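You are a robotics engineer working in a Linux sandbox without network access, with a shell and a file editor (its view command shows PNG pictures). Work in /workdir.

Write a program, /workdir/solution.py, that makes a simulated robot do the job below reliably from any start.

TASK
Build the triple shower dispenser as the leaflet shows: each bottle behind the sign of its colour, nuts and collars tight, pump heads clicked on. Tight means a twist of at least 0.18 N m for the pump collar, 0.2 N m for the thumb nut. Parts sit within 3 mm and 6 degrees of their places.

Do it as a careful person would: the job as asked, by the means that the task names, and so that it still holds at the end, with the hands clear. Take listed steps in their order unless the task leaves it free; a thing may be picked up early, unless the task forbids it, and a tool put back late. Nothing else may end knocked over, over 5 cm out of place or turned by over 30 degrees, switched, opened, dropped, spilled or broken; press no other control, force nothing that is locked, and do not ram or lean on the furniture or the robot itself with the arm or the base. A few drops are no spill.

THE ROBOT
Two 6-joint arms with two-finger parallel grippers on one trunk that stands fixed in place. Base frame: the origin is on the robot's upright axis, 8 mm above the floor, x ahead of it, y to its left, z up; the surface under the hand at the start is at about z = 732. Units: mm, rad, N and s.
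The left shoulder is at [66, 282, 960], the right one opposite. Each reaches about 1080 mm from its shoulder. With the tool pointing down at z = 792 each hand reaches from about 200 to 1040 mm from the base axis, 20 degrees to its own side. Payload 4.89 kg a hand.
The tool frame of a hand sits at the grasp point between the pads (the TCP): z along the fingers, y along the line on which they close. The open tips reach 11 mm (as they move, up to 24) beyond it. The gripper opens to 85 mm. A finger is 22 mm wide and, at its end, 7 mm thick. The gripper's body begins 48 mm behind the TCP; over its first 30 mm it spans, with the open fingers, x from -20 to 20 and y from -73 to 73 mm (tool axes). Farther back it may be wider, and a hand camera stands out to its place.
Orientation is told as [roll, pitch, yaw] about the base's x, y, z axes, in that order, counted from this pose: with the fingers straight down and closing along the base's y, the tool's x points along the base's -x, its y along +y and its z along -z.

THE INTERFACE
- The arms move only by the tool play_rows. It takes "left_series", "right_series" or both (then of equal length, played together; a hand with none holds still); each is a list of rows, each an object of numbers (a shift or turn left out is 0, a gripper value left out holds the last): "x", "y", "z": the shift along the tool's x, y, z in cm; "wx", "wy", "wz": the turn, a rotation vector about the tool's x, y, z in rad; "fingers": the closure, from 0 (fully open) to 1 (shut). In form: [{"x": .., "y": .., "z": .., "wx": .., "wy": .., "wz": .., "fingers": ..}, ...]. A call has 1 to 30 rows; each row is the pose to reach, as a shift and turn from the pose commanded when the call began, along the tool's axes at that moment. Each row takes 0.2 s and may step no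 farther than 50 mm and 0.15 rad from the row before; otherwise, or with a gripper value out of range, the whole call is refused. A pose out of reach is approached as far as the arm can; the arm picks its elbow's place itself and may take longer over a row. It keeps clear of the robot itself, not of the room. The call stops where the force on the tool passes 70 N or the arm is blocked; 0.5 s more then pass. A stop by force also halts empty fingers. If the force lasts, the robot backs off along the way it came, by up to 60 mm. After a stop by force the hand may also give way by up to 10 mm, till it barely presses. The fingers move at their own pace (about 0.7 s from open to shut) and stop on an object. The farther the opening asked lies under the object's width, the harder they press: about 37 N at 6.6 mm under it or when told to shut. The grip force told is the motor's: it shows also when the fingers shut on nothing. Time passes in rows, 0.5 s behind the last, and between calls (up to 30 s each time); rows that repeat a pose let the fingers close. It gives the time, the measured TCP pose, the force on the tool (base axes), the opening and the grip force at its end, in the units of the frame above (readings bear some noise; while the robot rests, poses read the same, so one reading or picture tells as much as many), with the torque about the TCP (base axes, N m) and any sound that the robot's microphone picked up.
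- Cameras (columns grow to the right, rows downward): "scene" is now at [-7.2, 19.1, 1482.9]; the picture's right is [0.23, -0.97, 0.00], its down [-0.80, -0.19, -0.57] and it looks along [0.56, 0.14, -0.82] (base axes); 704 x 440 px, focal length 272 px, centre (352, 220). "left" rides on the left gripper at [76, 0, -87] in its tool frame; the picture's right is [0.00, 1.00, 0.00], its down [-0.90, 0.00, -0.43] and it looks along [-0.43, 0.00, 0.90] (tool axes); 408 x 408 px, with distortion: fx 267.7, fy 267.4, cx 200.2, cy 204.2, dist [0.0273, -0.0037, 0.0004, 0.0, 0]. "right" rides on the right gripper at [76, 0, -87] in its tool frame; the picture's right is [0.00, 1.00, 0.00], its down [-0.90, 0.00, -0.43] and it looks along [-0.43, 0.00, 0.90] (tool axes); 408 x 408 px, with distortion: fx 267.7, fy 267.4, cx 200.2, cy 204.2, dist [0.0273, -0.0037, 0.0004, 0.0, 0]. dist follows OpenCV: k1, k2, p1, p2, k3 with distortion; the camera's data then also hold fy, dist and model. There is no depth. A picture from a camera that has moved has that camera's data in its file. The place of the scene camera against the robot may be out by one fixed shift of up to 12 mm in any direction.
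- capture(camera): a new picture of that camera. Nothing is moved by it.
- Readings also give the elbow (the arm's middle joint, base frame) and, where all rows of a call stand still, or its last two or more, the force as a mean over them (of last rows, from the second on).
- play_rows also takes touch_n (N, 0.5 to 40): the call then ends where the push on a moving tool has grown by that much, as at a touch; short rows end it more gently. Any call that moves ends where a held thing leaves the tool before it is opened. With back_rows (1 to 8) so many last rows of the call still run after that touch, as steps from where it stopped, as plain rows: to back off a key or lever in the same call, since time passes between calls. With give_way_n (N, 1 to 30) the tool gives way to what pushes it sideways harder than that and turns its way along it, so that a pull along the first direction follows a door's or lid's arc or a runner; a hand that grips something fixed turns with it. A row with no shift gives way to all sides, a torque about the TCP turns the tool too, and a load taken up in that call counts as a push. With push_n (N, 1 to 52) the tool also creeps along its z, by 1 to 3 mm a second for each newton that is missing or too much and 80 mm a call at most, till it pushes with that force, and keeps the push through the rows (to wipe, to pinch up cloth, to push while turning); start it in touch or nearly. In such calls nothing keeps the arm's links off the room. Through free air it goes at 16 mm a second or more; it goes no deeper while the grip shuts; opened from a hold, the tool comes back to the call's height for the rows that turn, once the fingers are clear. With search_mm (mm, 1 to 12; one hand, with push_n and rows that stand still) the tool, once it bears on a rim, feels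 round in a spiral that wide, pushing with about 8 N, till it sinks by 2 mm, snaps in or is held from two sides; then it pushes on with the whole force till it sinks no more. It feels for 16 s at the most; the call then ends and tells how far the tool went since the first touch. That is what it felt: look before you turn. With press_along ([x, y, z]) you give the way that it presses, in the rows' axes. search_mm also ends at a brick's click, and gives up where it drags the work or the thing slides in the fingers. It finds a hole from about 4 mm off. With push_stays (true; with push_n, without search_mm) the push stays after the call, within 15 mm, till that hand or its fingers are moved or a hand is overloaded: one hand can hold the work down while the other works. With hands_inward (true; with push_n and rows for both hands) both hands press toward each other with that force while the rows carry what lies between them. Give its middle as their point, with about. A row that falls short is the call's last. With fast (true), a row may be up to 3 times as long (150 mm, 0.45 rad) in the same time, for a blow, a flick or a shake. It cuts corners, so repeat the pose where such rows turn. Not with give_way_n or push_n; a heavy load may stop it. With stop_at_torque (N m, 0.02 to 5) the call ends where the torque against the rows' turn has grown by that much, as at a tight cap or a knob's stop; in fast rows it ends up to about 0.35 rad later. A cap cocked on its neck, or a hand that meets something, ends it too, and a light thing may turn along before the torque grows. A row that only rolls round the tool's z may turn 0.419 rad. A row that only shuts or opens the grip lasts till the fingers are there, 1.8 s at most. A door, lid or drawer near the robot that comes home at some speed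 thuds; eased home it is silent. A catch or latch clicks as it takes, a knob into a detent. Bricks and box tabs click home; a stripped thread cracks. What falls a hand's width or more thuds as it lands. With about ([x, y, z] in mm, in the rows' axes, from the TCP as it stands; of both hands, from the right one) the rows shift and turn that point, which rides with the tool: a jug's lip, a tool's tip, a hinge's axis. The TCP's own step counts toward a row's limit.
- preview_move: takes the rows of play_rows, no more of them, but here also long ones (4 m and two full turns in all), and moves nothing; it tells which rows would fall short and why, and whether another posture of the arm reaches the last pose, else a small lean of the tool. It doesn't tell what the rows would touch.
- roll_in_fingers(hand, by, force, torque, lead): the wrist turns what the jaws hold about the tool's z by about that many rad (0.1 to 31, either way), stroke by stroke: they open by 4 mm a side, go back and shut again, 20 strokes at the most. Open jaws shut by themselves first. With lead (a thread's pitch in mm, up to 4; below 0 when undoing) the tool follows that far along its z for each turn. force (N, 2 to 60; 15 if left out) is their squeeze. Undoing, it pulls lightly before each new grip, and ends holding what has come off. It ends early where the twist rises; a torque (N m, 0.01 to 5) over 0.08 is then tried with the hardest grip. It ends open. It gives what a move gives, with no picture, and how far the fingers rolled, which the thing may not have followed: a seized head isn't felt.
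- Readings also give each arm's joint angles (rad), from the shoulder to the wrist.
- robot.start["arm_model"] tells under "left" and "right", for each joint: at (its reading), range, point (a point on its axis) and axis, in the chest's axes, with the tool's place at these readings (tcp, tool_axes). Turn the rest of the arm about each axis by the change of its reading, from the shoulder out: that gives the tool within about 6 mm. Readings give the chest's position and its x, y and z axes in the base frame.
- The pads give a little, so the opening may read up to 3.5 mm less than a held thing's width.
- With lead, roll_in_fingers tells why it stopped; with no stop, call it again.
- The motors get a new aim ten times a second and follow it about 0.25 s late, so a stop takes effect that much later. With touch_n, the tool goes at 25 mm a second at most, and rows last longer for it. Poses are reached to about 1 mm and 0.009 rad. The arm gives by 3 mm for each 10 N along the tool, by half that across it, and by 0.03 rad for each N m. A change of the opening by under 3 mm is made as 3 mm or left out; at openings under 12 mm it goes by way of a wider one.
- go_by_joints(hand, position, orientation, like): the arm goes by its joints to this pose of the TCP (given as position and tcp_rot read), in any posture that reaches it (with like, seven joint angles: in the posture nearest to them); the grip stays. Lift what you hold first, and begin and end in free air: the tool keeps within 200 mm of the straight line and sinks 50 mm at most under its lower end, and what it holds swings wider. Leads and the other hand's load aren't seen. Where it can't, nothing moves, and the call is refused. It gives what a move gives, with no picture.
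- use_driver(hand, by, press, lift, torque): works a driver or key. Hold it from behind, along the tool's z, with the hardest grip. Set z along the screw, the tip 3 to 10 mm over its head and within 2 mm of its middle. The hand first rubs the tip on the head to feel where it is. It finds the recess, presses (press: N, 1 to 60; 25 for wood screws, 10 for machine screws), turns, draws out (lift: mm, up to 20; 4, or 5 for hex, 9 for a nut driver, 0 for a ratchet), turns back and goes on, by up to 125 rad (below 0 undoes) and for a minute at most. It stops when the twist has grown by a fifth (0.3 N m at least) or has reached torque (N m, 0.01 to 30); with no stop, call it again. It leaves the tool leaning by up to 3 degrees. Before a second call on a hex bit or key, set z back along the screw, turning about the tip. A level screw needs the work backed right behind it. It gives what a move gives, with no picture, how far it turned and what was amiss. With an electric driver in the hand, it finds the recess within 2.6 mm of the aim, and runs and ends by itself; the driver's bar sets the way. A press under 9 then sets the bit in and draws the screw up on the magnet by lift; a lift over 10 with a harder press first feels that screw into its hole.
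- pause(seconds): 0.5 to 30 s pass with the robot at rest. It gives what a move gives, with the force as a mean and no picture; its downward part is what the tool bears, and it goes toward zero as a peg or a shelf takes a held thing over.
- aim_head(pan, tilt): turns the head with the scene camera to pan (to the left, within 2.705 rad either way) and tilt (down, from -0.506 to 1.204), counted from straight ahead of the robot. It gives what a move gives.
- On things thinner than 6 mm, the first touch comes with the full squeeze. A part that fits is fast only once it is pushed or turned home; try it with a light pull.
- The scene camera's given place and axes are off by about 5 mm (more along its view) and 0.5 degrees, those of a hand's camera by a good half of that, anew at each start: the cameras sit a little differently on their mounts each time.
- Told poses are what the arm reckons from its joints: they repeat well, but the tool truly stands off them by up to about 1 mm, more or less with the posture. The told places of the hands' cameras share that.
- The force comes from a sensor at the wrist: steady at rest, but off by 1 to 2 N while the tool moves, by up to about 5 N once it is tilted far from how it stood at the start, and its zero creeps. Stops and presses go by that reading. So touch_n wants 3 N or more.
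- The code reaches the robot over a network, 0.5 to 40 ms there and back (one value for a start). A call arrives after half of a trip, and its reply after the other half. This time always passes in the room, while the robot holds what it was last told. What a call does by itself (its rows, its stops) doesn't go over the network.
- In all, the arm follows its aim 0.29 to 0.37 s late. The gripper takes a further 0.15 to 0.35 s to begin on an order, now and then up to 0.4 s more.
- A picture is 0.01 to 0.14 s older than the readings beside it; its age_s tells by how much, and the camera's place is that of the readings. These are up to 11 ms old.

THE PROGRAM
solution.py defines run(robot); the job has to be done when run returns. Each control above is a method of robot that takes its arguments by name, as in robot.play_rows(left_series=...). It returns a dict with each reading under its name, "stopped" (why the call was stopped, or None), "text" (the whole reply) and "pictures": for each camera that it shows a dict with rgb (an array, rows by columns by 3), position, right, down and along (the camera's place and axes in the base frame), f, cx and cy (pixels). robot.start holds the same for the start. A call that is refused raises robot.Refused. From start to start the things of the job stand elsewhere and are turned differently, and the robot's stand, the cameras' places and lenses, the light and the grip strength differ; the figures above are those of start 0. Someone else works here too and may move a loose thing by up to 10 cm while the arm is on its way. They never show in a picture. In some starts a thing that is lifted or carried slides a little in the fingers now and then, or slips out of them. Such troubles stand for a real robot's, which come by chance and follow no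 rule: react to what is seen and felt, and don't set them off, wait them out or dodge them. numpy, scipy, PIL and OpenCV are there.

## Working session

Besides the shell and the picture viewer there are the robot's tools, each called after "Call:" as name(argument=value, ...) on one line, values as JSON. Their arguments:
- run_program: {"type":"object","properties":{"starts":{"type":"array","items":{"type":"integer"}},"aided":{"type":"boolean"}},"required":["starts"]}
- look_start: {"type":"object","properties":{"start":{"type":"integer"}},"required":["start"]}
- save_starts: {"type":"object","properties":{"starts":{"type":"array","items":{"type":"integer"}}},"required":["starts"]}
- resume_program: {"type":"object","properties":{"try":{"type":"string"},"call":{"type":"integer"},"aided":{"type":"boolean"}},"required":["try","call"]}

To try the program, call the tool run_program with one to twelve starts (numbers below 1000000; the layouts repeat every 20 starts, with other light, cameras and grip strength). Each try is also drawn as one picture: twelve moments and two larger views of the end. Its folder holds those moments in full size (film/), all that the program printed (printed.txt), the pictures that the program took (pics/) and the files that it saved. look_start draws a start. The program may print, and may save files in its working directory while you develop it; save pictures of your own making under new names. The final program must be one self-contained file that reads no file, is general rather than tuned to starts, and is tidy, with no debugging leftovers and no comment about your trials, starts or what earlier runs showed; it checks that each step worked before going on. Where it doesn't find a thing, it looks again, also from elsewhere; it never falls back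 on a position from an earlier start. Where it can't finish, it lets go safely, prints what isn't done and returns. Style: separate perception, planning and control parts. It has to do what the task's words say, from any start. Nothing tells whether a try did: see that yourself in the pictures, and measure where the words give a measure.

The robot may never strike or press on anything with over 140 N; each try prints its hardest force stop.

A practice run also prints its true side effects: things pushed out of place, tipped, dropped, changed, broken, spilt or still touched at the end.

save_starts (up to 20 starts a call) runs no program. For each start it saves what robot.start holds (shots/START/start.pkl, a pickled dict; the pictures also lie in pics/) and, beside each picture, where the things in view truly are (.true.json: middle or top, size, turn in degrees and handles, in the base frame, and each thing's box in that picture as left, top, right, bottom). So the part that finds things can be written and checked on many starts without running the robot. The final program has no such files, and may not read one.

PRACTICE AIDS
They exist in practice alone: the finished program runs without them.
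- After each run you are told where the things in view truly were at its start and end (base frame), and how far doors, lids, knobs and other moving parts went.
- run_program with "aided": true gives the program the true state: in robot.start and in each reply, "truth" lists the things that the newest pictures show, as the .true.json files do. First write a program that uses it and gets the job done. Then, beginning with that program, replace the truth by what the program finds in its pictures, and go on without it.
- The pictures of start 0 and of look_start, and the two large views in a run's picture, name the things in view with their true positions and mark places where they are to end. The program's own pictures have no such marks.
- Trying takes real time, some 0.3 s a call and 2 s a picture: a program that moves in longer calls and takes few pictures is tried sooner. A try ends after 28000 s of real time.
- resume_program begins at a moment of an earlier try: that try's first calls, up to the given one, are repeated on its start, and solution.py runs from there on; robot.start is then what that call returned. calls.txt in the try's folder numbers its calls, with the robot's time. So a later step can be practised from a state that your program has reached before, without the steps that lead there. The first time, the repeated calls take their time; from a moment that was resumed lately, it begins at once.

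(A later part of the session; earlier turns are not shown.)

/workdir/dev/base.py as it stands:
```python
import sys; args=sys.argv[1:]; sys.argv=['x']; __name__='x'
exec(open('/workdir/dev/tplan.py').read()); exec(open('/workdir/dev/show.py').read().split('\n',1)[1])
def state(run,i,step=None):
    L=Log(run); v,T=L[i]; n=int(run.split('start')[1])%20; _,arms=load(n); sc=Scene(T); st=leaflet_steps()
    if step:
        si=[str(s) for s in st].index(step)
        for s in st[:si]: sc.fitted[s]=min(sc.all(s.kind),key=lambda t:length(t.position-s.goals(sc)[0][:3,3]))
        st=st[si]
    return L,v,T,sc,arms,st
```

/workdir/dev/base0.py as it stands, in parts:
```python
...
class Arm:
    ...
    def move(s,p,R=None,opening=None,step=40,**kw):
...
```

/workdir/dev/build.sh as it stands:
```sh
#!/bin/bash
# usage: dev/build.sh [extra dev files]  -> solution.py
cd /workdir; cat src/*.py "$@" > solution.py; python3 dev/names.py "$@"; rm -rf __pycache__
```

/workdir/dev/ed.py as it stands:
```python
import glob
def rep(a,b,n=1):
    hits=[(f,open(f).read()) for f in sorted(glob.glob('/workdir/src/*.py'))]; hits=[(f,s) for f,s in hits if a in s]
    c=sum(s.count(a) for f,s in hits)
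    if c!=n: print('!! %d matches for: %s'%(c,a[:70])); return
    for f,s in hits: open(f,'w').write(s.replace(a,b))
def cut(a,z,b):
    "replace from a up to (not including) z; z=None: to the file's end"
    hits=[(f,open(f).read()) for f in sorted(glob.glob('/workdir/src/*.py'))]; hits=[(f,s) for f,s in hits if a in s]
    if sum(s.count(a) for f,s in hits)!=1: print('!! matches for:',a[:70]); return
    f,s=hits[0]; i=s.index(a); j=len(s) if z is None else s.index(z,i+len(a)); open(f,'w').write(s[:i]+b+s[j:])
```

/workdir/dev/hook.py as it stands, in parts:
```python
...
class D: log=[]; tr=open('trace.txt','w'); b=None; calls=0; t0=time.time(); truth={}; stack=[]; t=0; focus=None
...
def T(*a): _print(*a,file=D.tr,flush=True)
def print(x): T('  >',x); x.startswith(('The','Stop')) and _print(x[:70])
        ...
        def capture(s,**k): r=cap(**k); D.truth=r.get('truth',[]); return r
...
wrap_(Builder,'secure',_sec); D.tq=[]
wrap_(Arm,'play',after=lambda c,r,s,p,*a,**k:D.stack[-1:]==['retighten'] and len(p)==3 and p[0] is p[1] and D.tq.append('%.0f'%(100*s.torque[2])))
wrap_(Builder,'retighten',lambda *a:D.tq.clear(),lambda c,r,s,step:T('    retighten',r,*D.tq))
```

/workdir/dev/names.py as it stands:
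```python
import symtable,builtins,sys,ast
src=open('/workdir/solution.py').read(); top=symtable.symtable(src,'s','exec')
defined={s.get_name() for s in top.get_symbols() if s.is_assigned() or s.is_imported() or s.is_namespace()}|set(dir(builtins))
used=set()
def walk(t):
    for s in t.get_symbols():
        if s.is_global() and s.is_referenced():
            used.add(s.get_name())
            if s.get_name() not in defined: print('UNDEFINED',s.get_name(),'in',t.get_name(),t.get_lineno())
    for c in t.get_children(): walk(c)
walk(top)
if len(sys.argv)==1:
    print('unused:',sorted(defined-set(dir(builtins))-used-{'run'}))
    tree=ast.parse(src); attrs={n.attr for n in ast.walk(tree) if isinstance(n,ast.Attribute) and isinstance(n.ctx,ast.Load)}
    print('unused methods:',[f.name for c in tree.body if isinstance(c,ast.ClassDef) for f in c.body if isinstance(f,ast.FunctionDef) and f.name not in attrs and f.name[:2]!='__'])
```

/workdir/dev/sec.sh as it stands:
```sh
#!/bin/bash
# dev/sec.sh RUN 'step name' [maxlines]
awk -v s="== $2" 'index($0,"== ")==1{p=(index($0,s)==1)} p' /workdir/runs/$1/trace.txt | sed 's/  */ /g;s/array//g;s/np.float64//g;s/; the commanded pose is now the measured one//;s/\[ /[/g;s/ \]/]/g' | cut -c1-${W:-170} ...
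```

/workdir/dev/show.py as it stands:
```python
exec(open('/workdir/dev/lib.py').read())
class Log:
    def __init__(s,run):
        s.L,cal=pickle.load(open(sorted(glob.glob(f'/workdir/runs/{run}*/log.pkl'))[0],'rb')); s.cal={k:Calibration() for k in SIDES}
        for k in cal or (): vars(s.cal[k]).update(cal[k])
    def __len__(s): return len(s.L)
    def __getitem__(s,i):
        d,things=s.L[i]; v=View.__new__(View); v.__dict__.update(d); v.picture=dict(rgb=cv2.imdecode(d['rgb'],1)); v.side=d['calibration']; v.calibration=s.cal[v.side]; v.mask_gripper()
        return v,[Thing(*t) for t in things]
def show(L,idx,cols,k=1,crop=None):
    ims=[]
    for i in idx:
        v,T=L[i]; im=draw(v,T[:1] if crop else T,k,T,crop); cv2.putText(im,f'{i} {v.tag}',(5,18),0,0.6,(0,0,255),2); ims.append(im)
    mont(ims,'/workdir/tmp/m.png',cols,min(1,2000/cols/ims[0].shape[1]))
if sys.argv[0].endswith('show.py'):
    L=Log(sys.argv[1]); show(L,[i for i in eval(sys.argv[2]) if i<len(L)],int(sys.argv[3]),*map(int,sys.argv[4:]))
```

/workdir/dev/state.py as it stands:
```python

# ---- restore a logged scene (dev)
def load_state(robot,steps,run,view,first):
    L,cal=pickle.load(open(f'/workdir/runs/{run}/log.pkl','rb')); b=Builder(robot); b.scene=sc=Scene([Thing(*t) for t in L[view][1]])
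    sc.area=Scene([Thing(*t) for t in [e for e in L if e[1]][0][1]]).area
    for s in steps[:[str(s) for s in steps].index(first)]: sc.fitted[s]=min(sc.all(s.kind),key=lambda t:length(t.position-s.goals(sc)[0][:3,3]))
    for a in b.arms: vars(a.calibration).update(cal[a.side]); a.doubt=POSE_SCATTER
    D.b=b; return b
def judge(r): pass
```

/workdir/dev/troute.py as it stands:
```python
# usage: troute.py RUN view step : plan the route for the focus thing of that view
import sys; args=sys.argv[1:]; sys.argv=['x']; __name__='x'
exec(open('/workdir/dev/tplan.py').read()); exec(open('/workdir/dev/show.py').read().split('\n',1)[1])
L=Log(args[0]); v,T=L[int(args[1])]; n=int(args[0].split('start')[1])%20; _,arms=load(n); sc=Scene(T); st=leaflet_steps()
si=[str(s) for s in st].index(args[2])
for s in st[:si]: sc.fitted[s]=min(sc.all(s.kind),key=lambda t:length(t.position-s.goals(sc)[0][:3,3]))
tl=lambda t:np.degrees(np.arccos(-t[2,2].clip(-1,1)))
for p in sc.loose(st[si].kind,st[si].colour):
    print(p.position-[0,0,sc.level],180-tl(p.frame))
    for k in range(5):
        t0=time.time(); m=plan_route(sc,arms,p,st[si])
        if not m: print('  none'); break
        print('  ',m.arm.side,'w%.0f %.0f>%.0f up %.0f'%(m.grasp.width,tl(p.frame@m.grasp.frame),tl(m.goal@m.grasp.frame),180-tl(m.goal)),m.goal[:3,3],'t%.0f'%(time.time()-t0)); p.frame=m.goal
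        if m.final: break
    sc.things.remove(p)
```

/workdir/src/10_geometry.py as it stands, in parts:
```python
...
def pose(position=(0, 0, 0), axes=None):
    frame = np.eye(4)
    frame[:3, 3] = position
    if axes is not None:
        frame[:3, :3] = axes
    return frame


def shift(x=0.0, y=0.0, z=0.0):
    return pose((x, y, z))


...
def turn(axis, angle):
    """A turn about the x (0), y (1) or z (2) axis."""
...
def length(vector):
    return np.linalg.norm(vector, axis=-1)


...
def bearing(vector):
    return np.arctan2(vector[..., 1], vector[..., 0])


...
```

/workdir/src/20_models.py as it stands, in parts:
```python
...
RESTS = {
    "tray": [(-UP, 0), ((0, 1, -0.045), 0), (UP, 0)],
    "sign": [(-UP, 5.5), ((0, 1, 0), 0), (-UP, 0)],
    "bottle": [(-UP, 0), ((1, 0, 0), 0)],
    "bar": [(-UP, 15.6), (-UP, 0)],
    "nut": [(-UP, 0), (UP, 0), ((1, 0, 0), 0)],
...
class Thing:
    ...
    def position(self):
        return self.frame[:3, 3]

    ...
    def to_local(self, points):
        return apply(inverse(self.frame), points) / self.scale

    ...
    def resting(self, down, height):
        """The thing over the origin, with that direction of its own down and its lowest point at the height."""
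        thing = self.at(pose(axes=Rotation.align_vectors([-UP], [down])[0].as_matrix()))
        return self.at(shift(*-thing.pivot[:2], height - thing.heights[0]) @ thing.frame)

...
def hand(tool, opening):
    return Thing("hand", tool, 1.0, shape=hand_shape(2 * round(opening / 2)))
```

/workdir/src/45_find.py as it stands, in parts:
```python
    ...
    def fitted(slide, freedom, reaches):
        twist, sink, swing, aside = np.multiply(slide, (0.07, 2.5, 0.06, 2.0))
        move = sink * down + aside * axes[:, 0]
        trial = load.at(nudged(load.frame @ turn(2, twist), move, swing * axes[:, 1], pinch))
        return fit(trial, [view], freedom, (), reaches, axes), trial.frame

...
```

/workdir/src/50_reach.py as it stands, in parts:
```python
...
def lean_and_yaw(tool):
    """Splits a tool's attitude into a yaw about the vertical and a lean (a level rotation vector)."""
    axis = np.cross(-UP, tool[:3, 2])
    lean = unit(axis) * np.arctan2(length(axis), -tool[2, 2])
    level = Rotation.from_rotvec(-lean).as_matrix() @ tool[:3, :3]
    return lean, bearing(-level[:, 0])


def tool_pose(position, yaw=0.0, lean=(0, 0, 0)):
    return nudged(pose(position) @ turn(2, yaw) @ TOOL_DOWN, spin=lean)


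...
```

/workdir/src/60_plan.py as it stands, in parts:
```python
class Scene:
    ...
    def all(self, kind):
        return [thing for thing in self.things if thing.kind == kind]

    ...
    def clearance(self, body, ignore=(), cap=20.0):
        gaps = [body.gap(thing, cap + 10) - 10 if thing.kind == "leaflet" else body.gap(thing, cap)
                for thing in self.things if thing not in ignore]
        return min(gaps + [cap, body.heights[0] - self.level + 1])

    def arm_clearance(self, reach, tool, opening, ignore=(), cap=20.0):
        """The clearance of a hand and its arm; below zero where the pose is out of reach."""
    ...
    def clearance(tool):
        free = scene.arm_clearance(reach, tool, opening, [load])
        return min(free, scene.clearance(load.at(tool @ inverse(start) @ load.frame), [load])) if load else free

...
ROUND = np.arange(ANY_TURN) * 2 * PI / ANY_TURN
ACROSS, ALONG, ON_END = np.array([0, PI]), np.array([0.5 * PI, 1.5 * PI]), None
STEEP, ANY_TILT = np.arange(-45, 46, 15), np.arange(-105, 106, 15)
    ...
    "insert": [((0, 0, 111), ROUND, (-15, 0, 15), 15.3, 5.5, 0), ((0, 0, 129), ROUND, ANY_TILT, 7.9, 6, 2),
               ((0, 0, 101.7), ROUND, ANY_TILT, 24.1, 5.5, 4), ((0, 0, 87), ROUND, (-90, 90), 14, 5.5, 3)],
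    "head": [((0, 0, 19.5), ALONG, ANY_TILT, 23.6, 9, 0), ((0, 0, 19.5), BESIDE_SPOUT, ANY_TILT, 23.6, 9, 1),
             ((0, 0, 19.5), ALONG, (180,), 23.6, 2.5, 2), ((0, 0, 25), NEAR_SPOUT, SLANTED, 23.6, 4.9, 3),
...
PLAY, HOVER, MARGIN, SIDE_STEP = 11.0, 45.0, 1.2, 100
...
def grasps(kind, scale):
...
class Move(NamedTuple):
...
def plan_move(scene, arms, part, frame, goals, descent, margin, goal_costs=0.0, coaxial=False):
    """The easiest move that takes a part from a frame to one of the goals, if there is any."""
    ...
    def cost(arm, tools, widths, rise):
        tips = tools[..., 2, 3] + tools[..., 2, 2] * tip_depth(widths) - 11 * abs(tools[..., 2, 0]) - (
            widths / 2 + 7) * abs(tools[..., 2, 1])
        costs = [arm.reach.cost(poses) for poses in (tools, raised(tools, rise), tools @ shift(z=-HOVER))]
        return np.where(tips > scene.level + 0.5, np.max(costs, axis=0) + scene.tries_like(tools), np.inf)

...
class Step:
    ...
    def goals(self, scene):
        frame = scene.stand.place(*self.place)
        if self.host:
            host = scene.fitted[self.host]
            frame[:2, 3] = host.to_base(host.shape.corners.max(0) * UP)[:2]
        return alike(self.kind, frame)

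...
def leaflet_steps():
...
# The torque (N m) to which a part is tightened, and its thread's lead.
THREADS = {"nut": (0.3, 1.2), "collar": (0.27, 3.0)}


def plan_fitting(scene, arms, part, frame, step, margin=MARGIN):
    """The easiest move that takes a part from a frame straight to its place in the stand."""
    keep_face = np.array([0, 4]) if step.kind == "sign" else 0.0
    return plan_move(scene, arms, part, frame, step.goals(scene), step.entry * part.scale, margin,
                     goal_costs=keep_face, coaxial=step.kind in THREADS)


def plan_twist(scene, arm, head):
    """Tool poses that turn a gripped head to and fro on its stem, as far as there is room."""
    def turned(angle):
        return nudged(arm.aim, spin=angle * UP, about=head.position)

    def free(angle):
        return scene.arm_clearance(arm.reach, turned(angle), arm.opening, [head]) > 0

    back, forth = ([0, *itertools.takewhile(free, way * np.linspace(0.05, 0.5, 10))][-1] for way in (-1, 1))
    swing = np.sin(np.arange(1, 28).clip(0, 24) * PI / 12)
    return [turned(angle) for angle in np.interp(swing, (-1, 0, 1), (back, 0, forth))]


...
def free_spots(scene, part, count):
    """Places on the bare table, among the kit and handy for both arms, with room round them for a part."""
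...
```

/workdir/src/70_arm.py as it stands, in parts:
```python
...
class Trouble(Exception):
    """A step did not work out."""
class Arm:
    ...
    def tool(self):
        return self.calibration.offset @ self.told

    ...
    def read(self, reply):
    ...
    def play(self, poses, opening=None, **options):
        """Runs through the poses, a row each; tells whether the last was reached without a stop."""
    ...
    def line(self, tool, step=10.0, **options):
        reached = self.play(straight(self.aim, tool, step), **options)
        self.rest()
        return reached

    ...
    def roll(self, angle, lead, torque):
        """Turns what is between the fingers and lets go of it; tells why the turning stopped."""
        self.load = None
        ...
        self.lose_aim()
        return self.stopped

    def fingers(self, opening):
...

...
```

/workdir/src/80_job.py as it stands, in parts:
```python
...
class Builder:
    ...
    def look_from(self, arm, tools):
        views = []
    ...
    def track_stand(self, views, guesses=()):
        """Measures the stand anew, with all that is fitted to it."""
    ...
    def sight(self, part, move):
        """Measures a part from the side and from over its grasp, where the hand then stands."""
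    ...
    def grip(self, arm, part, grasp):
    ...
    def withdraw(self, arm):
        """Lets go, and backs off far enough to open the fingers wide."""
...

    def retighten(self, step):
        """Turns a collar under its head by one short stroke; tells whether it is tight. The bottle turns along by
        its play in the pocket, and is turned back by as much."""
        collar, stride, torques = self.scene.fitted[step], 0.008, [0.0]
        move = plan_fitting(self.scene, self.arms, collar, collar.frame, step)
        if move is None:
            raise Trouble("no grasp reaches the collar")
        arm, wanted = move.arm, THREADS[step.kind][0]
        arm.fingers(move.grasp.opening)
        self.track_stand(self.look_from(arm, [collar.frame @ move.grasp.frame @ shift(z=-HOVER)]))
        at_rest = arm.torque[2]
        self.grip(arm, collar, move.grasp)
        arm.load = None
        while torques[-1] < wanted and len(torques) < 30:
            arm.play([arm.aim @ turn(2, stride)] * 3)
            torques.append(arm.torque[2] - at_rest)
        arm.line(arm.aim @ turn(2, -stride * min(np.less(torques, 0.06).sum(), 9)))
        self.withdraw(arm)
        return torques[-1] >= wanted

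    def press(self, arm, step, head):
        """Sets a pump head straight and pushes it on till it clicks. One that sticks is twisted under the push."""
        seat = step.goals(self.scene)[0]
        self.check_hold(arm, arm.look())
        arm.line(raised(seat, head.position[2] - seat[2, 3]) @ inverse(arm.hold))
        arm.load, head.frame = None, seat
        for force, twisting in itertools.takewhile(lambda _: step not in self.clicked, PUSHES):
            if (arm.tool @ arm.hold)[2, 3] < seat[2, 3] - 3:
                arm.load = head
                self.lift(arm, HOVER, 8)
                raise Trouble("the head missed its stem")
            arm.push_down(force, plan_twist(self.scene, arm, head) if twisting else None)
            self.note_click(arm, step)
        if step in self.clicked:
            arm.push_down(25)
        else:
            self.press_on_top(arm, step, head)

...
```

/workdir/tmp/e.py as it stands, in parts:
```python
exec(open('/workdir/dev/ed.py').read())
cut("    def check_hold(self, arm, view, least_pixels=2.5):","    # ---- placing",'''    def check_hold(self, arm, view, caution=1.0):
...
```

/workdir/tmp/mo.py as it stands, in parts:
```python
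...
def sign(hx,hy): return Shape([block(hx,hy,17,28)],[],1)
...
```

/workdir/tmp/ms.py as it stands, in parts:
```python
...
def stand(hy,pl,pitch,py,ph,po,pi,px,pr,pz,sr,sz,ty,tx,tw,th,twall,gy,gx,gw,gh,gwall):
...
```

```bash
cd /workdir && cat runs/057_*/trace.txt | sed 's/  */ /g' | cut -c1-260 | grep -v '^ push\|^ sight\|^ share'
```

```text
== left head view 0 call 2 t 1799 real 3
 pick right at [ 381.9 -261.6 8.6] up 2 cost 0.0 tilt 0 lift 30 
@ t1804 ['sight', 'travel'] [107, 172, None, 182, -99, None, 66, -99, None] 0.00
 held 23.5/23.3 t1825.9
@ t1836 ['insert', 'travel'] [None, None, -98, None, None, None, None, None, None] 0.01
 stand 0.75 [-0.2 0.5 0. ] [ 0. 0. -0.]
 lower [ 0.2 -0. 10.4] [ 0.1 -0. -0.2] [-0.1 0.7 -0.1]
 ~ t1882.1 | heard snap open 23.5 [616.3 -7.9 915.3] [-2.2 -1.2 27.4]
 stand 0.73 [-0.1 -0.2 0. ] [ 0. 0. -0.]
 verify 0.84 [0. 0. 0.] [0. 0. 1.2]
== middle head view 9 call 55 t 1900 real 195
 pick right at [ 411.1 -381.2 10.3] up 0 cost 0.0 tilt 0 lift 30 
 held 23.5/23.3 t1928.2
@ t1938 ['insert', 'travel'] [None, None, None, None, None, -103, None, None, None] 0.01
 hold SLID (1.0,) [-0.2 -0.1 -0.6] [-0. -0.7 5.1] view 14
 stand 0.74 [0.3 0.3 0. ] [0. 0. 0.]
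 lower [ 0. -0.1 8.5] [-0.1 0.1 -0.2] [0.1 0.7 0.3]
 ~ t1960.3 | heard snap open 23.5 [608.4 -72.4 912.9] [-2.3 -2.2 23.5]
 stand 0.72 [-0.3 -0.1 0. ] [ 0. 0. -0.]
 verify 0.70 [0. 0. 0.] [ 0. 0. -0.6]
@ t1988 ['grip'] [107, 173, -97, 182, -98, -99, 66, -99, None] 0.01
 held 31.7/31.3 t1995.4
@ t1998 [] [107, 175, -95, 182, -98, -99, 66, -99, None] -0.03
@ t2003 [] [109, 175, -94, 182, -98, -99, 66, -99, None] -0.34
@ t2011 [] [111, 175, -93, 182, -98, -99, 66, -99, None] -0.25
@ t2017 [] [112, 173, -94, 182, -98, -99, 66, -99, None] 0.01
@ wrench 0.00 -0.03 -0.40 -0.35 -0.36 -0.34 -0.33 -0.32 -0.27 -0.29 -0.26 -0.25 -0.27 -0.23 -0.20 -0.24 0.01
== secure left head view 19 call 141 t 2028
 stand 0.71 [0.3 0.1 0. ] [0. 0. 0.1]
 held 31.2/31.3 t2043.6
@ t2048 ['secure', 'retighten'] [112, 171, -96, 182, -98, -99, 66, -99, None] 0.01
@ t2054 ['secure', 'retighten'] [112, 169, -98, 182, -98, -99, 66, -99, None] 0.02
@ t2074 ['secure', 'retighten'] [111, 173, -95, 182, -98, -99, 66, -99, None] -0.01
 retighten True 1 1 1 1 0 0 1 2 12 21 24 23 22 23 17 16 16 15 20 24 23 26 29
 stand 0.74 [0. 0.1 0. ] [0. 0. 0.]
 verify 0.79 [0. 0. 0.] [0. 0. 3.6]
 !! the head does not sit right in verify [view 22 call 189] 
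== left head view 22 call 189 t 2091 real 504
 pick right at [615.8 -8.4 147.6] up 0 cost 0.0 tilt 0 lift 30 
 held 23.5/23.3 t2110.8
@ t2112 ['do', 'press'] [112, 169, -98, 182, -98, -99, 66, -99, None] 0.02
 stand 0.74 [-0.2 0. 0. ] [ 0. 0. -0.]
 verify 0.84 [0. 0. 0.] [0. 0. 0.2]
== secure middle head view 27 call 219 t 2131
 stand 0.74 [ 0.2 -0.1 0. ] [0. 0. 0.]
 held 30.8/31.3 t2148.0
@ t2153 ['secure', 'retighten'] [112, 169, -98, 182, -100, None, 66, -99, None] 0.03
 retighten True 1 4 3 3 3 7 8 18 43
 stand 0.72 [-0.3 -0.1 0. ] [ 0. 0. -0.]
 verify 0.83 [0. 0. 0.] [ 0. 0. -1.9]
 held 31.2/31.3 t2195.2
@ t2198 [] [112, 169, -98, 182, -99, None, 66, -101, None] 0.02
@ t2202 [] [112, 169, -98, 182, -99, None, 64, -101, None] 0.41
@ t2206 [] [112, 169, -98, 182, -99, None, 62, -101, None] 0.52
@ t2208 [] [112, 169, -98, 182, -99, None, 60, -101, None] 0.56
@ t2215 [] [112, 169, -98, 182, -99, None, 58, -101, None] 0.50
@ t2225 [] [112, 169, -98, 182, -99, None, 56, -101, None] 0.43
@ wrench 0.01 0.02 0.20 0.46 0.41 0.46 0.47 0.52 0.51 0.56 0.51 0.51 0.51 0.50 0.50 0.47 0.50 0.46 0.45 0.46 0.46 0.44 0.43 0.41 0.42 0.39 0.39 0.38 0.37 0.36 0.34 0.33 0.32 0.30 0.29 0.27 0.26 0.17 0.16 0.16
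END t 2258 real 805 calls 312
```

```bash
cd /workdir && grep -h '^@' runs/05[123]_*/trace.txt | cut -c1-120 | grep -i 'roll\|hover' | head -20; cat > dev/x_col5.py <<'EOF'

def rel(arm,p):
    tr=arm.reply.get('truth',[]); y=[[t['yaw'] for t in tr if k in t['name'] and length((t['centre']-p.pivot)[:2])<20] for k in ('collar','bottle')]
    return int((y[0][0]-y[1][0])%360) if all(y) else None
def _run(robot):
    steps=leaflet_steps(); b=load_state(robot,steps,'050_start234',128,'left head'); sc=b.scene
    robot.aim_head(pan=2.6,tilt=-0.4); [robot.capture(camera=c) for c in ('scene','left','right')]
    for step in (steps[-4],steps[-6]):
        part=sc.fitted[step]; sc.tried_grips=[]; move=plan_fitting(sc,b.arms,part,part.frame,step); arm=move.arm; tool=part.frame@move.grasp.frame
        b.sight(part,move); b.grip(arm,part,move.grasp); arm.load=None; T('@ start',rel(arm,part))
        for by,q in [(-1.5,0.6)]+[(3,q) for q in (0.1,0.14,0.18,0.22,0.27,0.35,0.45,0.6,0.8)]:
            arm.roll(by,3*np.sign(by),q); T('@',q,rel(arm,part),arm.reply.get('fingers rolled'),arm.stopped[:90],arm.heard)
            arm.line(tool_pose((*part.position[:2],tool[2,3]),lean_and_yaw(arm.aim)[1]))
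        b.withdraw(arm)
EOF
dev/build.sh dev/hook.py dev/state.py dev/x_col5.py
```

```text
@ hover F [-0.5 -1.1 -1.2] tq [15. -6. -1.] open 85.1 yaw -22.6 nut None
@ ('roll', 0.3) F [ 0.1 -1.  -0.6] tq [14.  5. -3.] open 38.1 yaw -37.2 nut None
@ ('roll', 0.3) F [-0.5 -1.5 -0.8] tq [21. -6. -1.] open 38.1 yaw -37.8 nut None
@ ('roll', 0.45) F [-0.2 -1.3 -0.6] tq [18.  0. -3.] open 38.5 yaw -75.1 nut None
@ ('roll', 0.6) F [-0.2 -1.5 -0.5] tq [21. -2. -2.] open 38.5 yaw -58.8 nut None
@ hover F [-0.2  1.3  0.6] tq [-20.  -4.   1.] open 85.1 yaw 7.2 nut None
@ ('roll', 0.3) F [ 0.1  1.3 -0.2] tq [-20.   1.   0.] open 39.2 yaw -17.7 nut None
@ ('roll', 0.3) F [0.  0.8 0. ] tq [-13.   0.   0.] open 38.5 yaw -21.0 nut None
@ ('roll', 0.45) F [ 0.1  1.1 -0.1] tq [-18.   1.   0.] open 38.1 yaw -50.8 nut None
@ ('roll', 0.6) F [ 0.2  0.8 -0.2] tq [-14.   3.   1.] open 37.6 yaw -63.4 nut None
@ hover tq [11.  1. -2.] open 85.1 yaw -22.6 nut (-156.0, 846.0)
@ ('roll', 0.3) tq [16.  2. -2.] open 38.1 yaw -38.6 nut (-156.0, 846.0)
@ ('roll', 0.45) tq [22.  5. -3.] open 38.5 yaw -10.8 nut (-157.0, 846.0)
@ ('roll', 0.6) tq [21. -9. -2.] open 37.6 yaw 6.1 nut (-158.0, 846.0)
@ ('roll', 0.6) tq [19. -2. -2.] open 39.2 yaw -158.2 nut (-159.0, 846.0)
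@ hover tq [-17.  -4.   1.] open 85.1 yaw 7.2 nut (165.0, 846.0)
@ ('roll', 0.3) tq [-15.  -1.   0.] open 38.1 yaw -18.0 nut (164.0, 846.0)
@ ('roll', 0.45) tq [-9.  6. -1.] open 38.1 yaw 13.7 nut (166.0, 846.0)
@ ('roll', 0.6) tq [-15.   4.   0.] open 37.6 yaw 32.4 nut (164.0, 846.0)
@ ('roll', 0.6) tq [-18.   9.   1.] open 38.5 yaw -131.0 nut (162.0, 846.0)
```

Call:
resume_program(try="050_start234", call=752, aided=true)

```text
start 234: the program ran to its end; ended at 2191 s after 104 calls; force stops 0; side effects: none; picture: runs/058_start234/film.png
truly, at the start (base frame, mm): dispenser stand middle [573.0, -68.0, 793.0], turned -98.0 degrees; drip tray middle [487.0, 374.0, 741.0], turned -20.0 degrees; square bottle middle [555.0, 221.0, 790.0], turned -126.0 degrees; shampoo sign middle [456.0, 149.0, 751.0], turned -92.0 degrees; pump insert middle [560.0, -346.0, 807.0], turned -95.0 degrees; square bottle middle [647.0, 205.0, 790.0], turned -104.0 degrees; conditioner sign middle [461.0, 283.0, 751.0], turned -92.0 degrees; pump insert middle [555.0, -401.0, 807.0], turned -95.0 degrees; square bottle middle [706.0, 107.0, 790.0], turned -108.0 degrees; body wash sign middle [459.0, 216.0, 751.0], turned -92.0 degrees; pump insert middle [550.0, -455.0, 807.0], turned -95.0 degrees; locking bar middle [378.0, -31.0, 748.0], turned -80.0 degrees; pump collar middle [604.0, -279.0, 740.0], turned -35.0 degrees; pump head middle [394.0, -245.0, 753.0], turned 141.0 degrees; pump collar middle [505.0, -269.0, 740.0], turned 60.0 degrees; pump head middle [389.0, -325.0, 753.0], turned -89.0 degrees
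truly, at the end (base frame, mm): dispenser stand middle [573.0, -69.0, 793.0], turned -98.0 degrees; drip tray middle [548.0, -66.0, 751.0], turned -98.0 degrees; square bottle middle [616.0, -9.0, 800.0], turned 169.0 degrees; shampoo sign middle [521.0, 4.0, 755.0], turned -98.0 degrees; pump insert middle [597.0, -139.0, 825.0], turned -74.0 degrees; square bottle middle [606.0, -73.0, 800.0], turned -99.0 degrees; conditioner sign middle [512.0, -60.0, 755.0], turned -98.0 degrees; pump insert middle [606.0, -73.0, 825.0], turned -54.0 degrees; square bottle middle [597.0, -138.0, 800.0], turned -101.0 degrees; body wash sign middle [503.0, -125.0, 755.0], turned -98.0 degrees; pump insert middle [616.0, -8.0, 825.0], turned -56.0 degrees; locking bar middle [607.0, -74.0, 836.0], turned -98.0 degrees; pump collar middle [606.0, -73.0, 855.0], turned 83.0 degrees; pump head middle [394.0, -245.0, 753.0], turned 141.0 degrees; pump collar middle [616.0, -9.0, 855.0], turned -84.0 degrees; pump collar middle [597.0, -138.0, 855.0], turned -43.0 degrees
```

```bash
cd /workdir && grep -h '^@\|!!' runs/058_*/trace.txt | sed 's/  */ /g' | cut -c1-200
```

```text
@ start 65
@ 0.6 144 -1.501 
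@ 0.1 60 1.484 the twist at the wrist rose to the torque asked for 
@ 0.14 59 0.105 the twist at the wrist rose to the torque asked for 
@ 0.18 58 0.105 the twist at the wrist rose to the torque asked for 
@ 0.22 59 0.14 the twist at the wrist rose to the torque asked for 
@ 0.27 59 0.105 the twist at the wrist rose to the torque asked for 
@ 0.35 58 0.14 the twist at the wrist rose to the torque asked for 
@ 0.45 59 0.227 the twist at the wrist rose to the torque asked for 
@ 0.6 58 0.471 the twist at the wrist rose to the torque asked for 
@ 0.8 58 3.002 
@ start 107
@ 0.6 172 -1.501 
@ 0.1 118 0.681 the twist at the wrist rose to the torque asked for 
@ 0.14 114 0.017 the twist at the wrist rose to the torque asked for 
@ 0.18 108 0.105 the twist at the wrist rose to the torque asked for 
@ 0.22 108 0.105 the twist at the wrist rose to the torque asked for 
@ 0.27 108 0.105 the twist at the wrist rose to the torque asked for 
@ 0.35 108 0.105 the twist at the wrist rose to the torque asked for 
@ 0.45 108 0.227 the twist at the wrist rose to the torque asked for 
@ 0.6 107 0.471 the twist at the wrist rose to the torque asked for 
@ 0.8 107 3.002 
```

```bash
cd /workdir && grep -h '^ *roll' runs/058_*/trace.txt | sed 's/  */ /g' | cut -c1-200; tail -104 runs/058_*/calls.txt | grep -B1 roll | awk '{printf "%s %s; ", $2, $4}' | cut -c1-700
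```

```text
 roll -1.5 -1.501 2 [ 0.1 -0.2 0.4] [-0.1 -0. 85.9]
 roll 3 1.484 3 [-0.2 0. -0.6] [ -0.2 -0.2 -87.8]
 roll 3 0.105 2 [-0.2 0. 0.1] [ 0.1 0. -9. ]
 roll 3 0.105 2 [-0.1 -0.1 0.2] [ -0. 0.1 -11.8]
 roll 3 0.14 2 [-0.1 0. 0.1] [ 0. 0.1 -15.8]
 roll 3 0.105 2 [-0.5 0.1 -0.2] [ -0.1 -0.2 -11.6]
 roll 3 0.14 2 [-0.1 0.3 0.2] [ 0. 0. -19.3]
 roll 3 0.227 2 [-0.3 0.3 0. ] [ 0.1 0. -26.2]
 roll 3 0.471 2 [ 0.2 0.3 -0.2] [ 0. -0. -30.9]
 roll 3 3.002 3 [0.3 0.1 0.1] [-0. -0.2 9.8]
 roll -1.5 -1.501 2 [-0.1 -0.3 0.3] [ 0. -0.2 85.7]
 roll 3 0.681 2 [0. 0.1 0.5] [ 0. -0. -21.8]
 roll 3 0.017 2 [0. 0.1 0.1] [-0. -0.1 -9.9]
 roll 3 0.105 2 [0.1 0.3 0.1] [ 0. 0.1 -9.9]
 roll 3 0.105 2 [-0.3 -0.6 -0.1] [ 0.1 -0. -10.3]
 roll 3 0.105 2 [0.1 0.1 0. ] [ 0. -0. -18.7]
 roll 3 0.105 2 [ 0.2 0.1 -0.1] [ 0. 0.1 -8.4]
 roll 3 0.227 2 [-0.1 -0.1 0.1] [ -0. -0.1 -22.3]
 roll 3 0.471 2 [-0.5 0.4 -0.3] [ -0.2 0. -32.7]
 roll 3 3.002 3 [ 1.3 -0.6 -0.6] [ 0.2 0.1 -50.6]
1822.9 pause; 1830.9 roll_in_fingers;  ; 1832.9 pause; 1849.0 roll_in_fingers;  ; 1850.9 pause; 1864.5 roll_in_fingers;  ; 1866.4 pause; 1879.7 roll_in_fingers;  ; 1881.7 pause; 1895.4 roll_in_fingers;  ; 1897.3 pause; 1911.0 roll_in_fingers;  ; 1912.9 pause; 1926.7 roll_in_fingers;  ; 1928.7 pause; 1943.2 roll_in_fingers;  ; 1945.2 pause; 1960.2 roll_in_fingers;  ; 1962.2 pause; 1988.7 roll_in_fingers;  ; 2022.1 pause; 2030.8 roll_in_fingers;  ; 2032.7 pause; 2047.4 roll_in_fingers;  ; 2049.4 pause; 2062.9 roll_in_fingers;  ; 2064.8 pause; 2078.4 roll_in_fingers;  ; 2080.3 pause; 2093.9 roll_in_fingers;  ; 2095.8 pause; 2109.8 roll_in_fingers;  ; 2111.7 pause; 2125.2 roll_in_fingers;  ; 212
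```

```bash
cd /workdir && cat > /tmp/t.py <<'EOF'
exec(open('/workdir/dev/base.py').read())
L=Log('050_start233'); L,v,T,sc,arms,st=state('050_start233',-1,'right head')
for c in sorted(sc.all('collar'),key=lambda c:sc.stand.to_local(c.position)[0]):
    g=[g for g in grasps('collar',c.scale) if g.frame[2,2]<-0.999]
    fr=sc.stand.frame.copy(); fr[:3,3]=c.position
    for gg in (g[0],g[3]):
      for op in (11,6,0):
        print(gg.cost,op,[int(round(sc.clearance(hand(fr@turn(2,np.radians(a))@gg.frame,gg.width+op),[c]))) for a in range(-75,76,15)])
EOF
python3 /tmp/t.py
```

```text
0.0 11 [0, 3, -2, -5, -7, -10, -7, -6, -2, 3, 0]
0.0 6 [1, 3, -2, -7, -7, -11, -7, -7, -2, 3, 1]
0.0 0 [2, 1, -3, -6, -8, -11, -8, -6, -3, 1, 2]
2.5 11 [1, 5, -2, -6, -6, -6, -6, -6, -2, 5, 1]
2.5 6 [1, 3, -2, -6, -7, -6, -7, -6, -2, 3, 1]
2.5 0 [3, 2, -2, -6, -6, -7, -6, -6, -2, 1, 4]
0.0 11 [0, 3, -3, -5, -7, -10, -7, -6, -3, 3, -1]
0.0 6 [0, 3, -2, -7, -7, -11, -7, -7, -2, 3, 0]
0.0 0 [2, 1, -3, -6, -8, -12, -8, -6, -3, 1, 2]
2.5 11 [1, 5, -2, -6, -6, -7, -6, -6, -2, 5, 0]
2.5 6 [1, 3, -2, -6, -7, -6, -7, -6, -2, 3, 1]
2.5 0 [3, 2, -2, -6, -6, -7, -6, -6, -2, 2, 3]
0.0 11 [0, 3, -2, -5, -7, -10, -7, -6, -2, 3, -1]
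0.0 6 [1, 2, -3, -7, -7, -11, -7, -7, -2, 3, 0]
0.0 0 [2, 1, -3, -6, -8, -11, -7, -6, -3, 1, 2]
2.5 11 [1, 5, -2, -6, -6, -6, -6, -6, -2, 5, 0]
2.5 6 [1, 3, -2, -6, -7, -6, -7, -6, -2, 3, 1]
2.5 0 [3, 1, -3, -6, -6, -7, -6, -6, -2, 2, 4]
```

```bash
cd /workdir && python3 - <<'EOF'
exec(open('/workdir/dev/ed.py').read())
cut('''    def retighten(self, step):''','''    def press(self, arm, step, head):''','''    def retighten(self, step):
        """Turns a collar under its head by one short stroke; tells whether it is tight.

        The bottle turns along by its play in the pocket, and is turned back by as much.
        """
        collar, stride, torques = self.scene.fitted[step], STROKE / 22, [0.0]
        move, wanted = plan_stroke(self.scene, self.arms, collar), THREADS[step.kind][0]
        if move is None:
            raise Trouble("no grasp reaches the collar")
        arm, tool = move.arm, collar.frame @ move.grasp.frame
        self.scene.tried_grips.append(tool)
        arm.fingers(move.grasp.opening)
        self.track_stand(self.look_from(arm, [tool @ shift(z=-HOVER)]))
        at_rest = arm.torque[2]
        self.grip(arm, collar, move.grasp)
        arm.load = None
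        while torques[-1] < wanted and len(torques) * stride < STROKE:
            arm.play([arm.aim @ turn(2, stride)] * 3)
            torques.append(arm.torque[2] - at_rest)
        arm.line(arm.aim @ turn(2, -min(stride * np.less(torques, 0.1).sum(), 0.08)))
        self.withdraw(arm)
        return torques[-1] >= wanted

''')
rep('''THREADS = {"nut": (0.3, 1.2), "collar": (0.27, 3.0)}
''','''THREADS = {"nut": (0.3, 1.2), "collar": (0.3, 3.0)}
STROKE = 0.26
''')
rep('''def plan_twist(scene, arm, head):
''','''def plan_stroke(scene, arms, collar):
    """The easiest move that turns a collar on by one stroke, in the narrow room between the heads."""
    collar.frame = pose(collar.position, scene.stand.frame[:3, :3])
    moves = (plan_move(scene, arms, collar, collar.frame, [collar.frame @ turn(2, -STROKE)], 0, margin, coaxial=True)
             for margin in (-0.5, -2.0))
    return next(filter(None, moves), None)


def plan_twist(scene, arm, head):
''')
EOF
cat > /tmp/t.py <<'EOF'
exec(open('/workdir/dev/base.py').read())
import glob
for r in sorted(glob.glob('/workdir/runs/049_*')+glob.glob('/workdir/runs/050_*')+glob.glob('/workdir/runs/047_*')):
  r=r.split('/')[-1]
  if 'built' not in open(f'/workdir/runs/{r}/printed.txt').read(): continue
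  L,v,T,sc,arms,st=state(r,-1,'right head'); o=[]
  for c in sorted(sc.all('collar'),key=lambda c:sc.stand.to_local(c.position)[0]):
    sc.tried_grips=[]
    for k in range(2):
      m=plan_stroke(sc,arms,c)
      if not m: o.append('NONE'); continue
      t=c.frame@m.grasp.frame; sc.tried_grips.append(t)
      o.append('%s%.0f c%.1f %.0f/%.0f'%(m.arm.side[0],np.degrees(bearing(m.grasp.frame[:3,0]))%180,m.grasp.cost,*[sc.clearance(hand(f@m.grasp.frame,m.grasp.opening),[c]) for f in (c.frame,m.goal)]))
  print(r[-3:],'%.2f'%c.scale,' | '.join(o))
EOF
python3 /tmp/t.py
```

```text
200 0.96 l60 c0.0 5/1 | l60 c0.0 5/1 | l135 c0.0 -2/4 | l135 c0.0 -2/4 | l135 c0.0 -2/4 | l135 c0.0 -2/4
201 0.99 l135 c0.0 -2/4 | l60 c0.0 4/-2 | l135 c0.0 -2/4 | l60 c0.0 4/-2 | l135 c0.0 -2/4 | l60 c0.0 5/-2
202 0.95 l60 c0.0 4/-2 | l60 c0.0 4/-2 | l135 c0.0 -2/4 | l135 c0.0 -2/4 | l135 c0.0 -2/4 | l135 c0.0 -2/4
203 0.94 l135 c0.0 -1/4 | l135 c0.0 -1/4 | l60 c0.0 4/-1 | r60 c0.0 4/-1 | l60 c0.0 3/-1 | l135 c0.0 -2/3
205 1.07 r75 c0.0 -0/4 | l120 c0.0 4/-0 | r60 c1.2 5/-0 | l60 c1.2 5/-0 | r75 c2.5 0/5 | r120 c2.5 5/0
215 0.92 l60 c0.0 3/-2 | l135 c0.0 -2/3 | l60 c0.0 3/-2 | l135 c0.0 -2/4 | l60 c0.0 3/-2 | r135 c0.0 -2/3
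218 1.06 l105 c0.0 -0/0 | l75 c0.0 -0/3 | l105 c0.0 -0/0 | l75 c0.0 -0/3 | l105 c0.0 -0/1 | r75 c0.0 -0/3
219 0.99 r60 c0.0 4/-1 | r135 c0.0 -1/4 | r60 c0.0 4/-1 | l135 c0.0 -1/4 | r60 c0.0 4/-2 | l135 c0.0 -2/4
224 0.95 l135 c0.0 -2/4 | l135 c0.0 -2/4 | r135 c0.6 -1/4 | l60 c0.6 4/-1 | r135 c0.0 -2/4 | l135 c0.0 -2/4
225 1.07 r75 c0.0 -0/4 | l120 c0.0 4/0 | r105 c0.0 -0/0 | l120 c0.0 4/-0 | r105 c0.0 -0/0 | r120 c0.0 4/-0
226 0.98 l105 c0.0 -2/-2 | l135 c0.0 -2/4 | r135 c0.0 -2/4 | l135 c0.0 -2/4 | r135 c0.0 -2/4 | l60 c0.0 4/-2
227 0.95 l135 c0.0 -2/4 | l135 c0.0 -2/4 | l135 c0.0 -2/4 | l60 c0.0 4/-2 | l135 c0.0 -2/4 | l135 c0.0 -2/4
228 0.94 l60 c0.0 3/-2 | r135 c0.0 -2/3 | l135 c0.0 -1/4 | l135 c0.0 -1/4 | l60 c0.0 3/-2 | l135 c0.0 -2/3
229 0.94 l60 c0.0 3/-2 | r135 c0.0 -2/3 | l60 c0.0 3/-2 | l135 c0.0 -2/3 | l60 c0.0 3/-2 | l135 c0.0 -2/3
230 0.97 l60 c0.0 4/-2 | r60 c0.0 4/-2 | l60 c0.6 4/-2 | l135 c0.6 -2/4 | l60 c0.0 4/-2 | l60 c0.0 4/-2
231 1.02 l60 c2.5 5/-0 | l135 c2.5 -0/5 | l60 c2.5 5/-0 | l135 c2.5 -0/5 | r135 c2.5 -0/5 | l60 c2.5 6/-0
232 1.06 l90 c0.0 1/-0 | l120 c0.0 4/-0 | l90 c0.0 1/-0 | l120 c0.0 3/-0 | l75 c0.0 -0/3 | l120 c0.0 4/-0
233 1.06 l75 c0.0 -0/3 | l120 c0.0 3/-0 | l105 c0.0 -0/0 | l120 c0.0 3/-0 | r120 c0.0 3/-0 | l120 c0.0 3/-0
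236 1.04 l105 c2.5 0/1 | r75 c2.5 0/5 | l105 c2.5 0/1 | l75 c2.5 0/5 | l120 c0.0 4/-0 | l75 c0.0 -0/4
242 0.95 l60 c0.0 4/-2 | l60 c0.0 4/-2 | l60 c0.0 4/-2 | l60 c0.0 4/-2 | l135 c0.6 -2/4 | l60 c0.6 4/-2
245 1.07 r75 c1.2 -0/4 | l135 c1.2 -0/5 | r60 c1.2 5/-0 | l90 c1.2 1/-0 | r105 c0.0 -0/0 | r120 c0.0 4/-0
255 0.92 l60 c0.0 4/-2 | l135 c0.0 -2/3 | l60 c0.0 3/-2 | l135 c0.0 -1/4 | l60 c0.0 3/-2 | r135 c0.0 -2/3
261 0.99 l135 c0.0 -2/5 | l105 c0.0 -2/-2 | l105 c0.0 -2/-2 | l60 c0.0 5/-2 | l135 c0.0 -2/5 | l60 c0.0 4/-2
```

```bash
cd /workdir && python3 - <<'EOF'
exec(open('/workdir/dev/ed.py').read())
rep('STROKE = 0.26','STROKE = 0.21')
rep('STROKE / 22','STROKE / 20')
rep('''    collar.frame = pose(collar.position, scene.stand.frame[:3, :3])
''','''    collar.frame = pose(collar.position, scene.stand.frame[:3, :3]) @ turn(2, STROKE / 3)
''')
rep('for margin in (-0.5, -2.0))','for margin in (MARGIN, 0.0, -2.0))')
EOF
python3 /tmp/t.py | awk 'NR%2==0'
```

```text
201 0.99 l60 c2.5 4/2 | l60 c2.5 4/2 | l60 c1.2 3/1 | l60 c1.2 3/1 | l60 c0.0 3/1 | l60 c0.0 3/1
203 0.94 l60 c0.0 2/0 | r60 c0.0 2/0 | l60 c2.5 2/2 | r60 c2.5 2/2 | l60 c2.5 3/2 | r60 c2.5 3/2
215 0.92 l60 c2.5 3/2 | r60 c2.5 3/2 | l60 c2.5 2/2 | r60 c2.5 2/2 | l60 c2.5 2/2 | r60 c2.5 2/2
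219 0.99 r120 c1.2 3/2 | r120 c1.2 3/2 | r60 c0.0 3/1 | l60 c0.0 3/1 | r60 c2.5 3/2 | l60 c2.5 3/2
225 1.07 l120 c0.0 2/2 | r120 c0.0 2/2 | r120 c0.0 2/2 | l120 c0.0 2/2 | r120 c0.0 2/2 | r120 c0.0 2/2
227 0.95 l60 c2.5 3/2 | l60 c2.5 3/2 | l60 c1.2 2/1 | l60 c1.2 2/1 | l60 c2.5 2/2 | l60 c2.5 2/2
229 0.94 l60 c2.5 2/1 | r60 c2.5 2/1 | l60 c0.0 2/1 | r60 c0.0 2/1 | l60 c0.0 2/1 | l60 c0.0 2/1
231 1.02 l60 c0.0 4/1 | l60 c0.0 4/1 | l60 c0.0 4/1 | r60 c0.0 4/1 | l60 c0.0 4/1 | r60 c0.0 4/1
233 1.06 l120 c0.0 2/3 | l120 c0.0 2/3 | l120 c0.0 2/2 | l120 c0.0 2/2 | r120 c0.0 2/2 | l120 c0.0 2/2
242 0.95 l60 c0.0 2/1 | l60 c0.0 2/1 | l60 c0.0 2/2 | l60 c0.0 2/2 | l60 c0.6 3/1 | l60 c0.6 3/1
255 0.92 l60 c1.2 2/1 | r60 c1.2 2/1 | l60 c2.5 2/1 | r60 c2.5 2/1 | l60 c2.5 2/2 | r60 c2.5 2/2
```

```bash
cd /workdir && python3 - <<'EOF'
exec(open('/workdir/dev/ed.py').read())
rep('arm.play([arm.aim @ turn(2, stride)] * 3)','arm.play([arm.aim @ turn(2, stride)])')
rep('return torques[-1] >= wanted','return max(torques) > 0.72 * wanted')
rep('''               ((0, 0, 101.7), ROUND, ANY_TILT, 24.1, 5.5, 4), ((0, 0, 87), ROUND, (-90, 90), 14, 5.5, 3)],
''','''               ((0, 0, 101.7), ROUND, ANY_TILT, 24.1, 5.5, 4), ((0, 0, 87), ROUND, (-90, 90), 14, 5.5, 3),
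               ((10, 0, 101.7), ON_END, STEEP + 90, 2, 1.8, 8)],
''')
EOF
sed -i "s/ and len(p)==3 and p\[0\] is p\[1\] and / and len(p)==1 and not a and /" dev/hook.py
dev/build.sh; python3 dev/troute.py 050_start237 131 'middle insert'; W=120 dev/sec.sh 050_start234 'right head' 200 | grep 'pick\|!!\|==' | head -30
```

```text
unused: []
unused methods: []
[722.14 102.2   16.46] 84.8909678102361
   left w2 5>6 up 84 [553.79 133.79 735.92] t13
   left w7 39>45 up 0 [619.54  77.92 759.15] t0
[ 676.73 -218.39    8.17] 0.0
   right w14 0>0 up 0 [619.54  77.92 759.15] t0
== right head view 147 call 856 t 1963 real 3822
 pick right at [410.1 -324.6 10.3] up 0 cost 0.0 tilt 0 lift 30 
 !! the head slipped out of the fingers in lift [view 149 call 873] 
 pick right at [443.3 -293.7 22.4] up 180 cost 3.0 tilt 180 lift 30 RELAY
 pick left at [435.9 14. 22.6] up 180 cost 5.5 tilt 135 lift 30 RELAY
 pick left at [591.7 169.8 8.7] up 81 cost 3.0 tilt 90 lift 30 RELAY
 pick left at [579. 158.9 8.5] up 81 cost 3.0 tilt 90 lift 30 RELAY
 pick left at [563. 158.6 8.5] up 85 cost 4.25 tilt 90 lift 30 RELAY
 pick left at [561.7 199.9 8.7] up 81 cost 3.0 tilt 90 lift 30 RELAY
 pick left at [682.1 140.6 8.7] up 81 cost 3.0 tilt 90 lift 30 RELAY
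 pick left at [669.3 129.4 8.5] up 81 cost 3.0 tilt 90 lift 30 RELAY
 pick left at [548.9 188. 8.6] up 81 cost 3.0 tilt 90 lift 30 RELAY
 pick left at [579.3 201.4 8.7] up 81 cost 3.0 tilt 90 lift 30 RELAY
 pick left at [548.6 172.2 8.5] up 81 cost 3.0 tilt 90 lift 30 RELAY
 !! the right head could not be put in place in do [view 250 call 1479] 
```

```bash
cd /workdir && cat > /tmp/t2.py <<'EOF'
exec(open('/workdir/dev/base.py').read())
L=Log('050_start234')
idx=[i for i in range(147,250) if L[i][0].tag=='sight']; print(idx)
L,v,T,sc,arms,st=state('050_start234',idx[7],'right head'); p=T[0]; print(p.position,p.frame[2,:3])
tl=lambda t:np.degrees(np.arccos(-t[2,2].clip(-1,1)))
spots=free_spots(sc,p,3); print(spots)
goal=st.goals(sc)[0]
ok=[(a.side[0],g.cost,round(tl(g.frame)),round(np.degrees(bearing(g.frame[:3,2]))),round(np.degrees(bearing(g.frame[:3,1])))%180) for g in grasps('head',p.scale) for a in arms if g.sound and g.cost==int(g.cost) and a.reach.cost(goal@g.frame)<np.inf and all(sc.arm_clearance(a.reach,goal@g.frame@shift(z=-b),g.opening,[p])>MARGIN for b in (0,15,30,45))]
print(sorted(set(o for o in ok if o[2]>=30)))
for down,h in RESTS['head']:
    if h: continue
    for spot in spots:
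        o=''
        for yaw in ROUND[::3]:
            f=shift(*spot)@turn(2,yaw)@p.resting(down,sc.level).frame
            m=plan_fitting(sc,arms,p,f,st); o+=(m.arm.side[0]+'%d '%tl(m.grasp.frame)) if m else '. '
        print(down,spot,o)
EOF
python3 /tmp/t2.py; python3 dev/troute.py 050_start234 185 'right head'
```

```text
[147, 148, 163, 164, 169, 170, 175, 176, 181, 182, 195, 196, 201, 202, 207, 208, 213, 214, 219, 220, 233, 234, 247, 248]
[591.71 169.77 741.16] [-0.97  0.19  0.16]
[array([570., 150.]), array([450.,   0.]), array([ 420., -180.])]
[('l', 0.0, 30, 90, 0), ('l', 0.0, 45, 90, 0), ('l', 0.0, 60, 90, 0), ('l', 1.0, 30, -64, 26), ('l', 1.0, 30, 64, 154), ('l', 1.0, 30, 116, 26), ('l', 1.0, 45, 64, 154), ('l', 1.0, 45, 116, 26), ('l', 3.0, 30, -32, 58), ('l', 3.0, 45, -32, 58), ('l', 3.0, 60, -32, 58), ('r', 0.0, 30, -90, 0), ('r', 0.0, 30, 90, 0), ('r', 0.0, 45, -90, 0), ('r', 0.0, 45, 90, 0), ('r', 0.0, 60, 90, 0), ('r', 1.0, 30, -116, 154), ('r', 1.0, 30, -64, 26), ('r', 1.0, 30, 64, 154), ('r', 1.0, 30, 116, 26), ('r', 1.0, 45, -116, 154), ('r', 1.0, 45, -64, 26), ('r', 1.0, 45, 64, 154), ('r', 1.0, 45, 116, 26), ('r', 3.0, 30, -148, 122), ('r', 3.0, 30, -32, 58), ('r', 3.0, 45, -148, 122), ('r', 3.0, 45, -32, 58), ('r', 3.0, 60, -148, 122)]
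(0, -0.38, -1) [570. 150.] r14 r14 l0 l0 l0 l0 l0 r14 
(0, -0.38, -1) [450.   0.] r14 r14 r14 r14 r14 r14 r14 r14 
(0, -0.38, -1) [ 420. -180.] r14 r14 r0 r14 r14 r14 r14 r14 
[0. 0. 1.] [570. 150.] . . . . . . . . 
[0. 0. 1.] [450.   0.] . . . . . . . . 
[0. 0. 1.] [ 420. -180.] . . . . . . . . 
(1, -0.2, -0.17) [570. 150.] l59 l59 l59 l59 l59 l59 . l59 
(1, -0.2, -0.17) [450.   0.] l59 l59 l59 l59 l59 r45 . . 
(1, -0.2, -0.17) [ 420. -180.] l59 . r45 . . . r45 l59 
(-1, -0.2, -0.17) [570. 150.] r59 r59 r59 . r45 r59 . r59 
(-1, -0.2, -0.17) [450.   0.] r59 r59 r59 r59 . . r59 r59 
(-1, -0.2, -0.17) [ 420. -180.] . . r45 r59 r59 r59 r59 r59 
[559.99 158.8   10.8 ] 80.53589120236082
   left w23 28>60 up 0 [ 597.78 -137.71  880.09] t0
```

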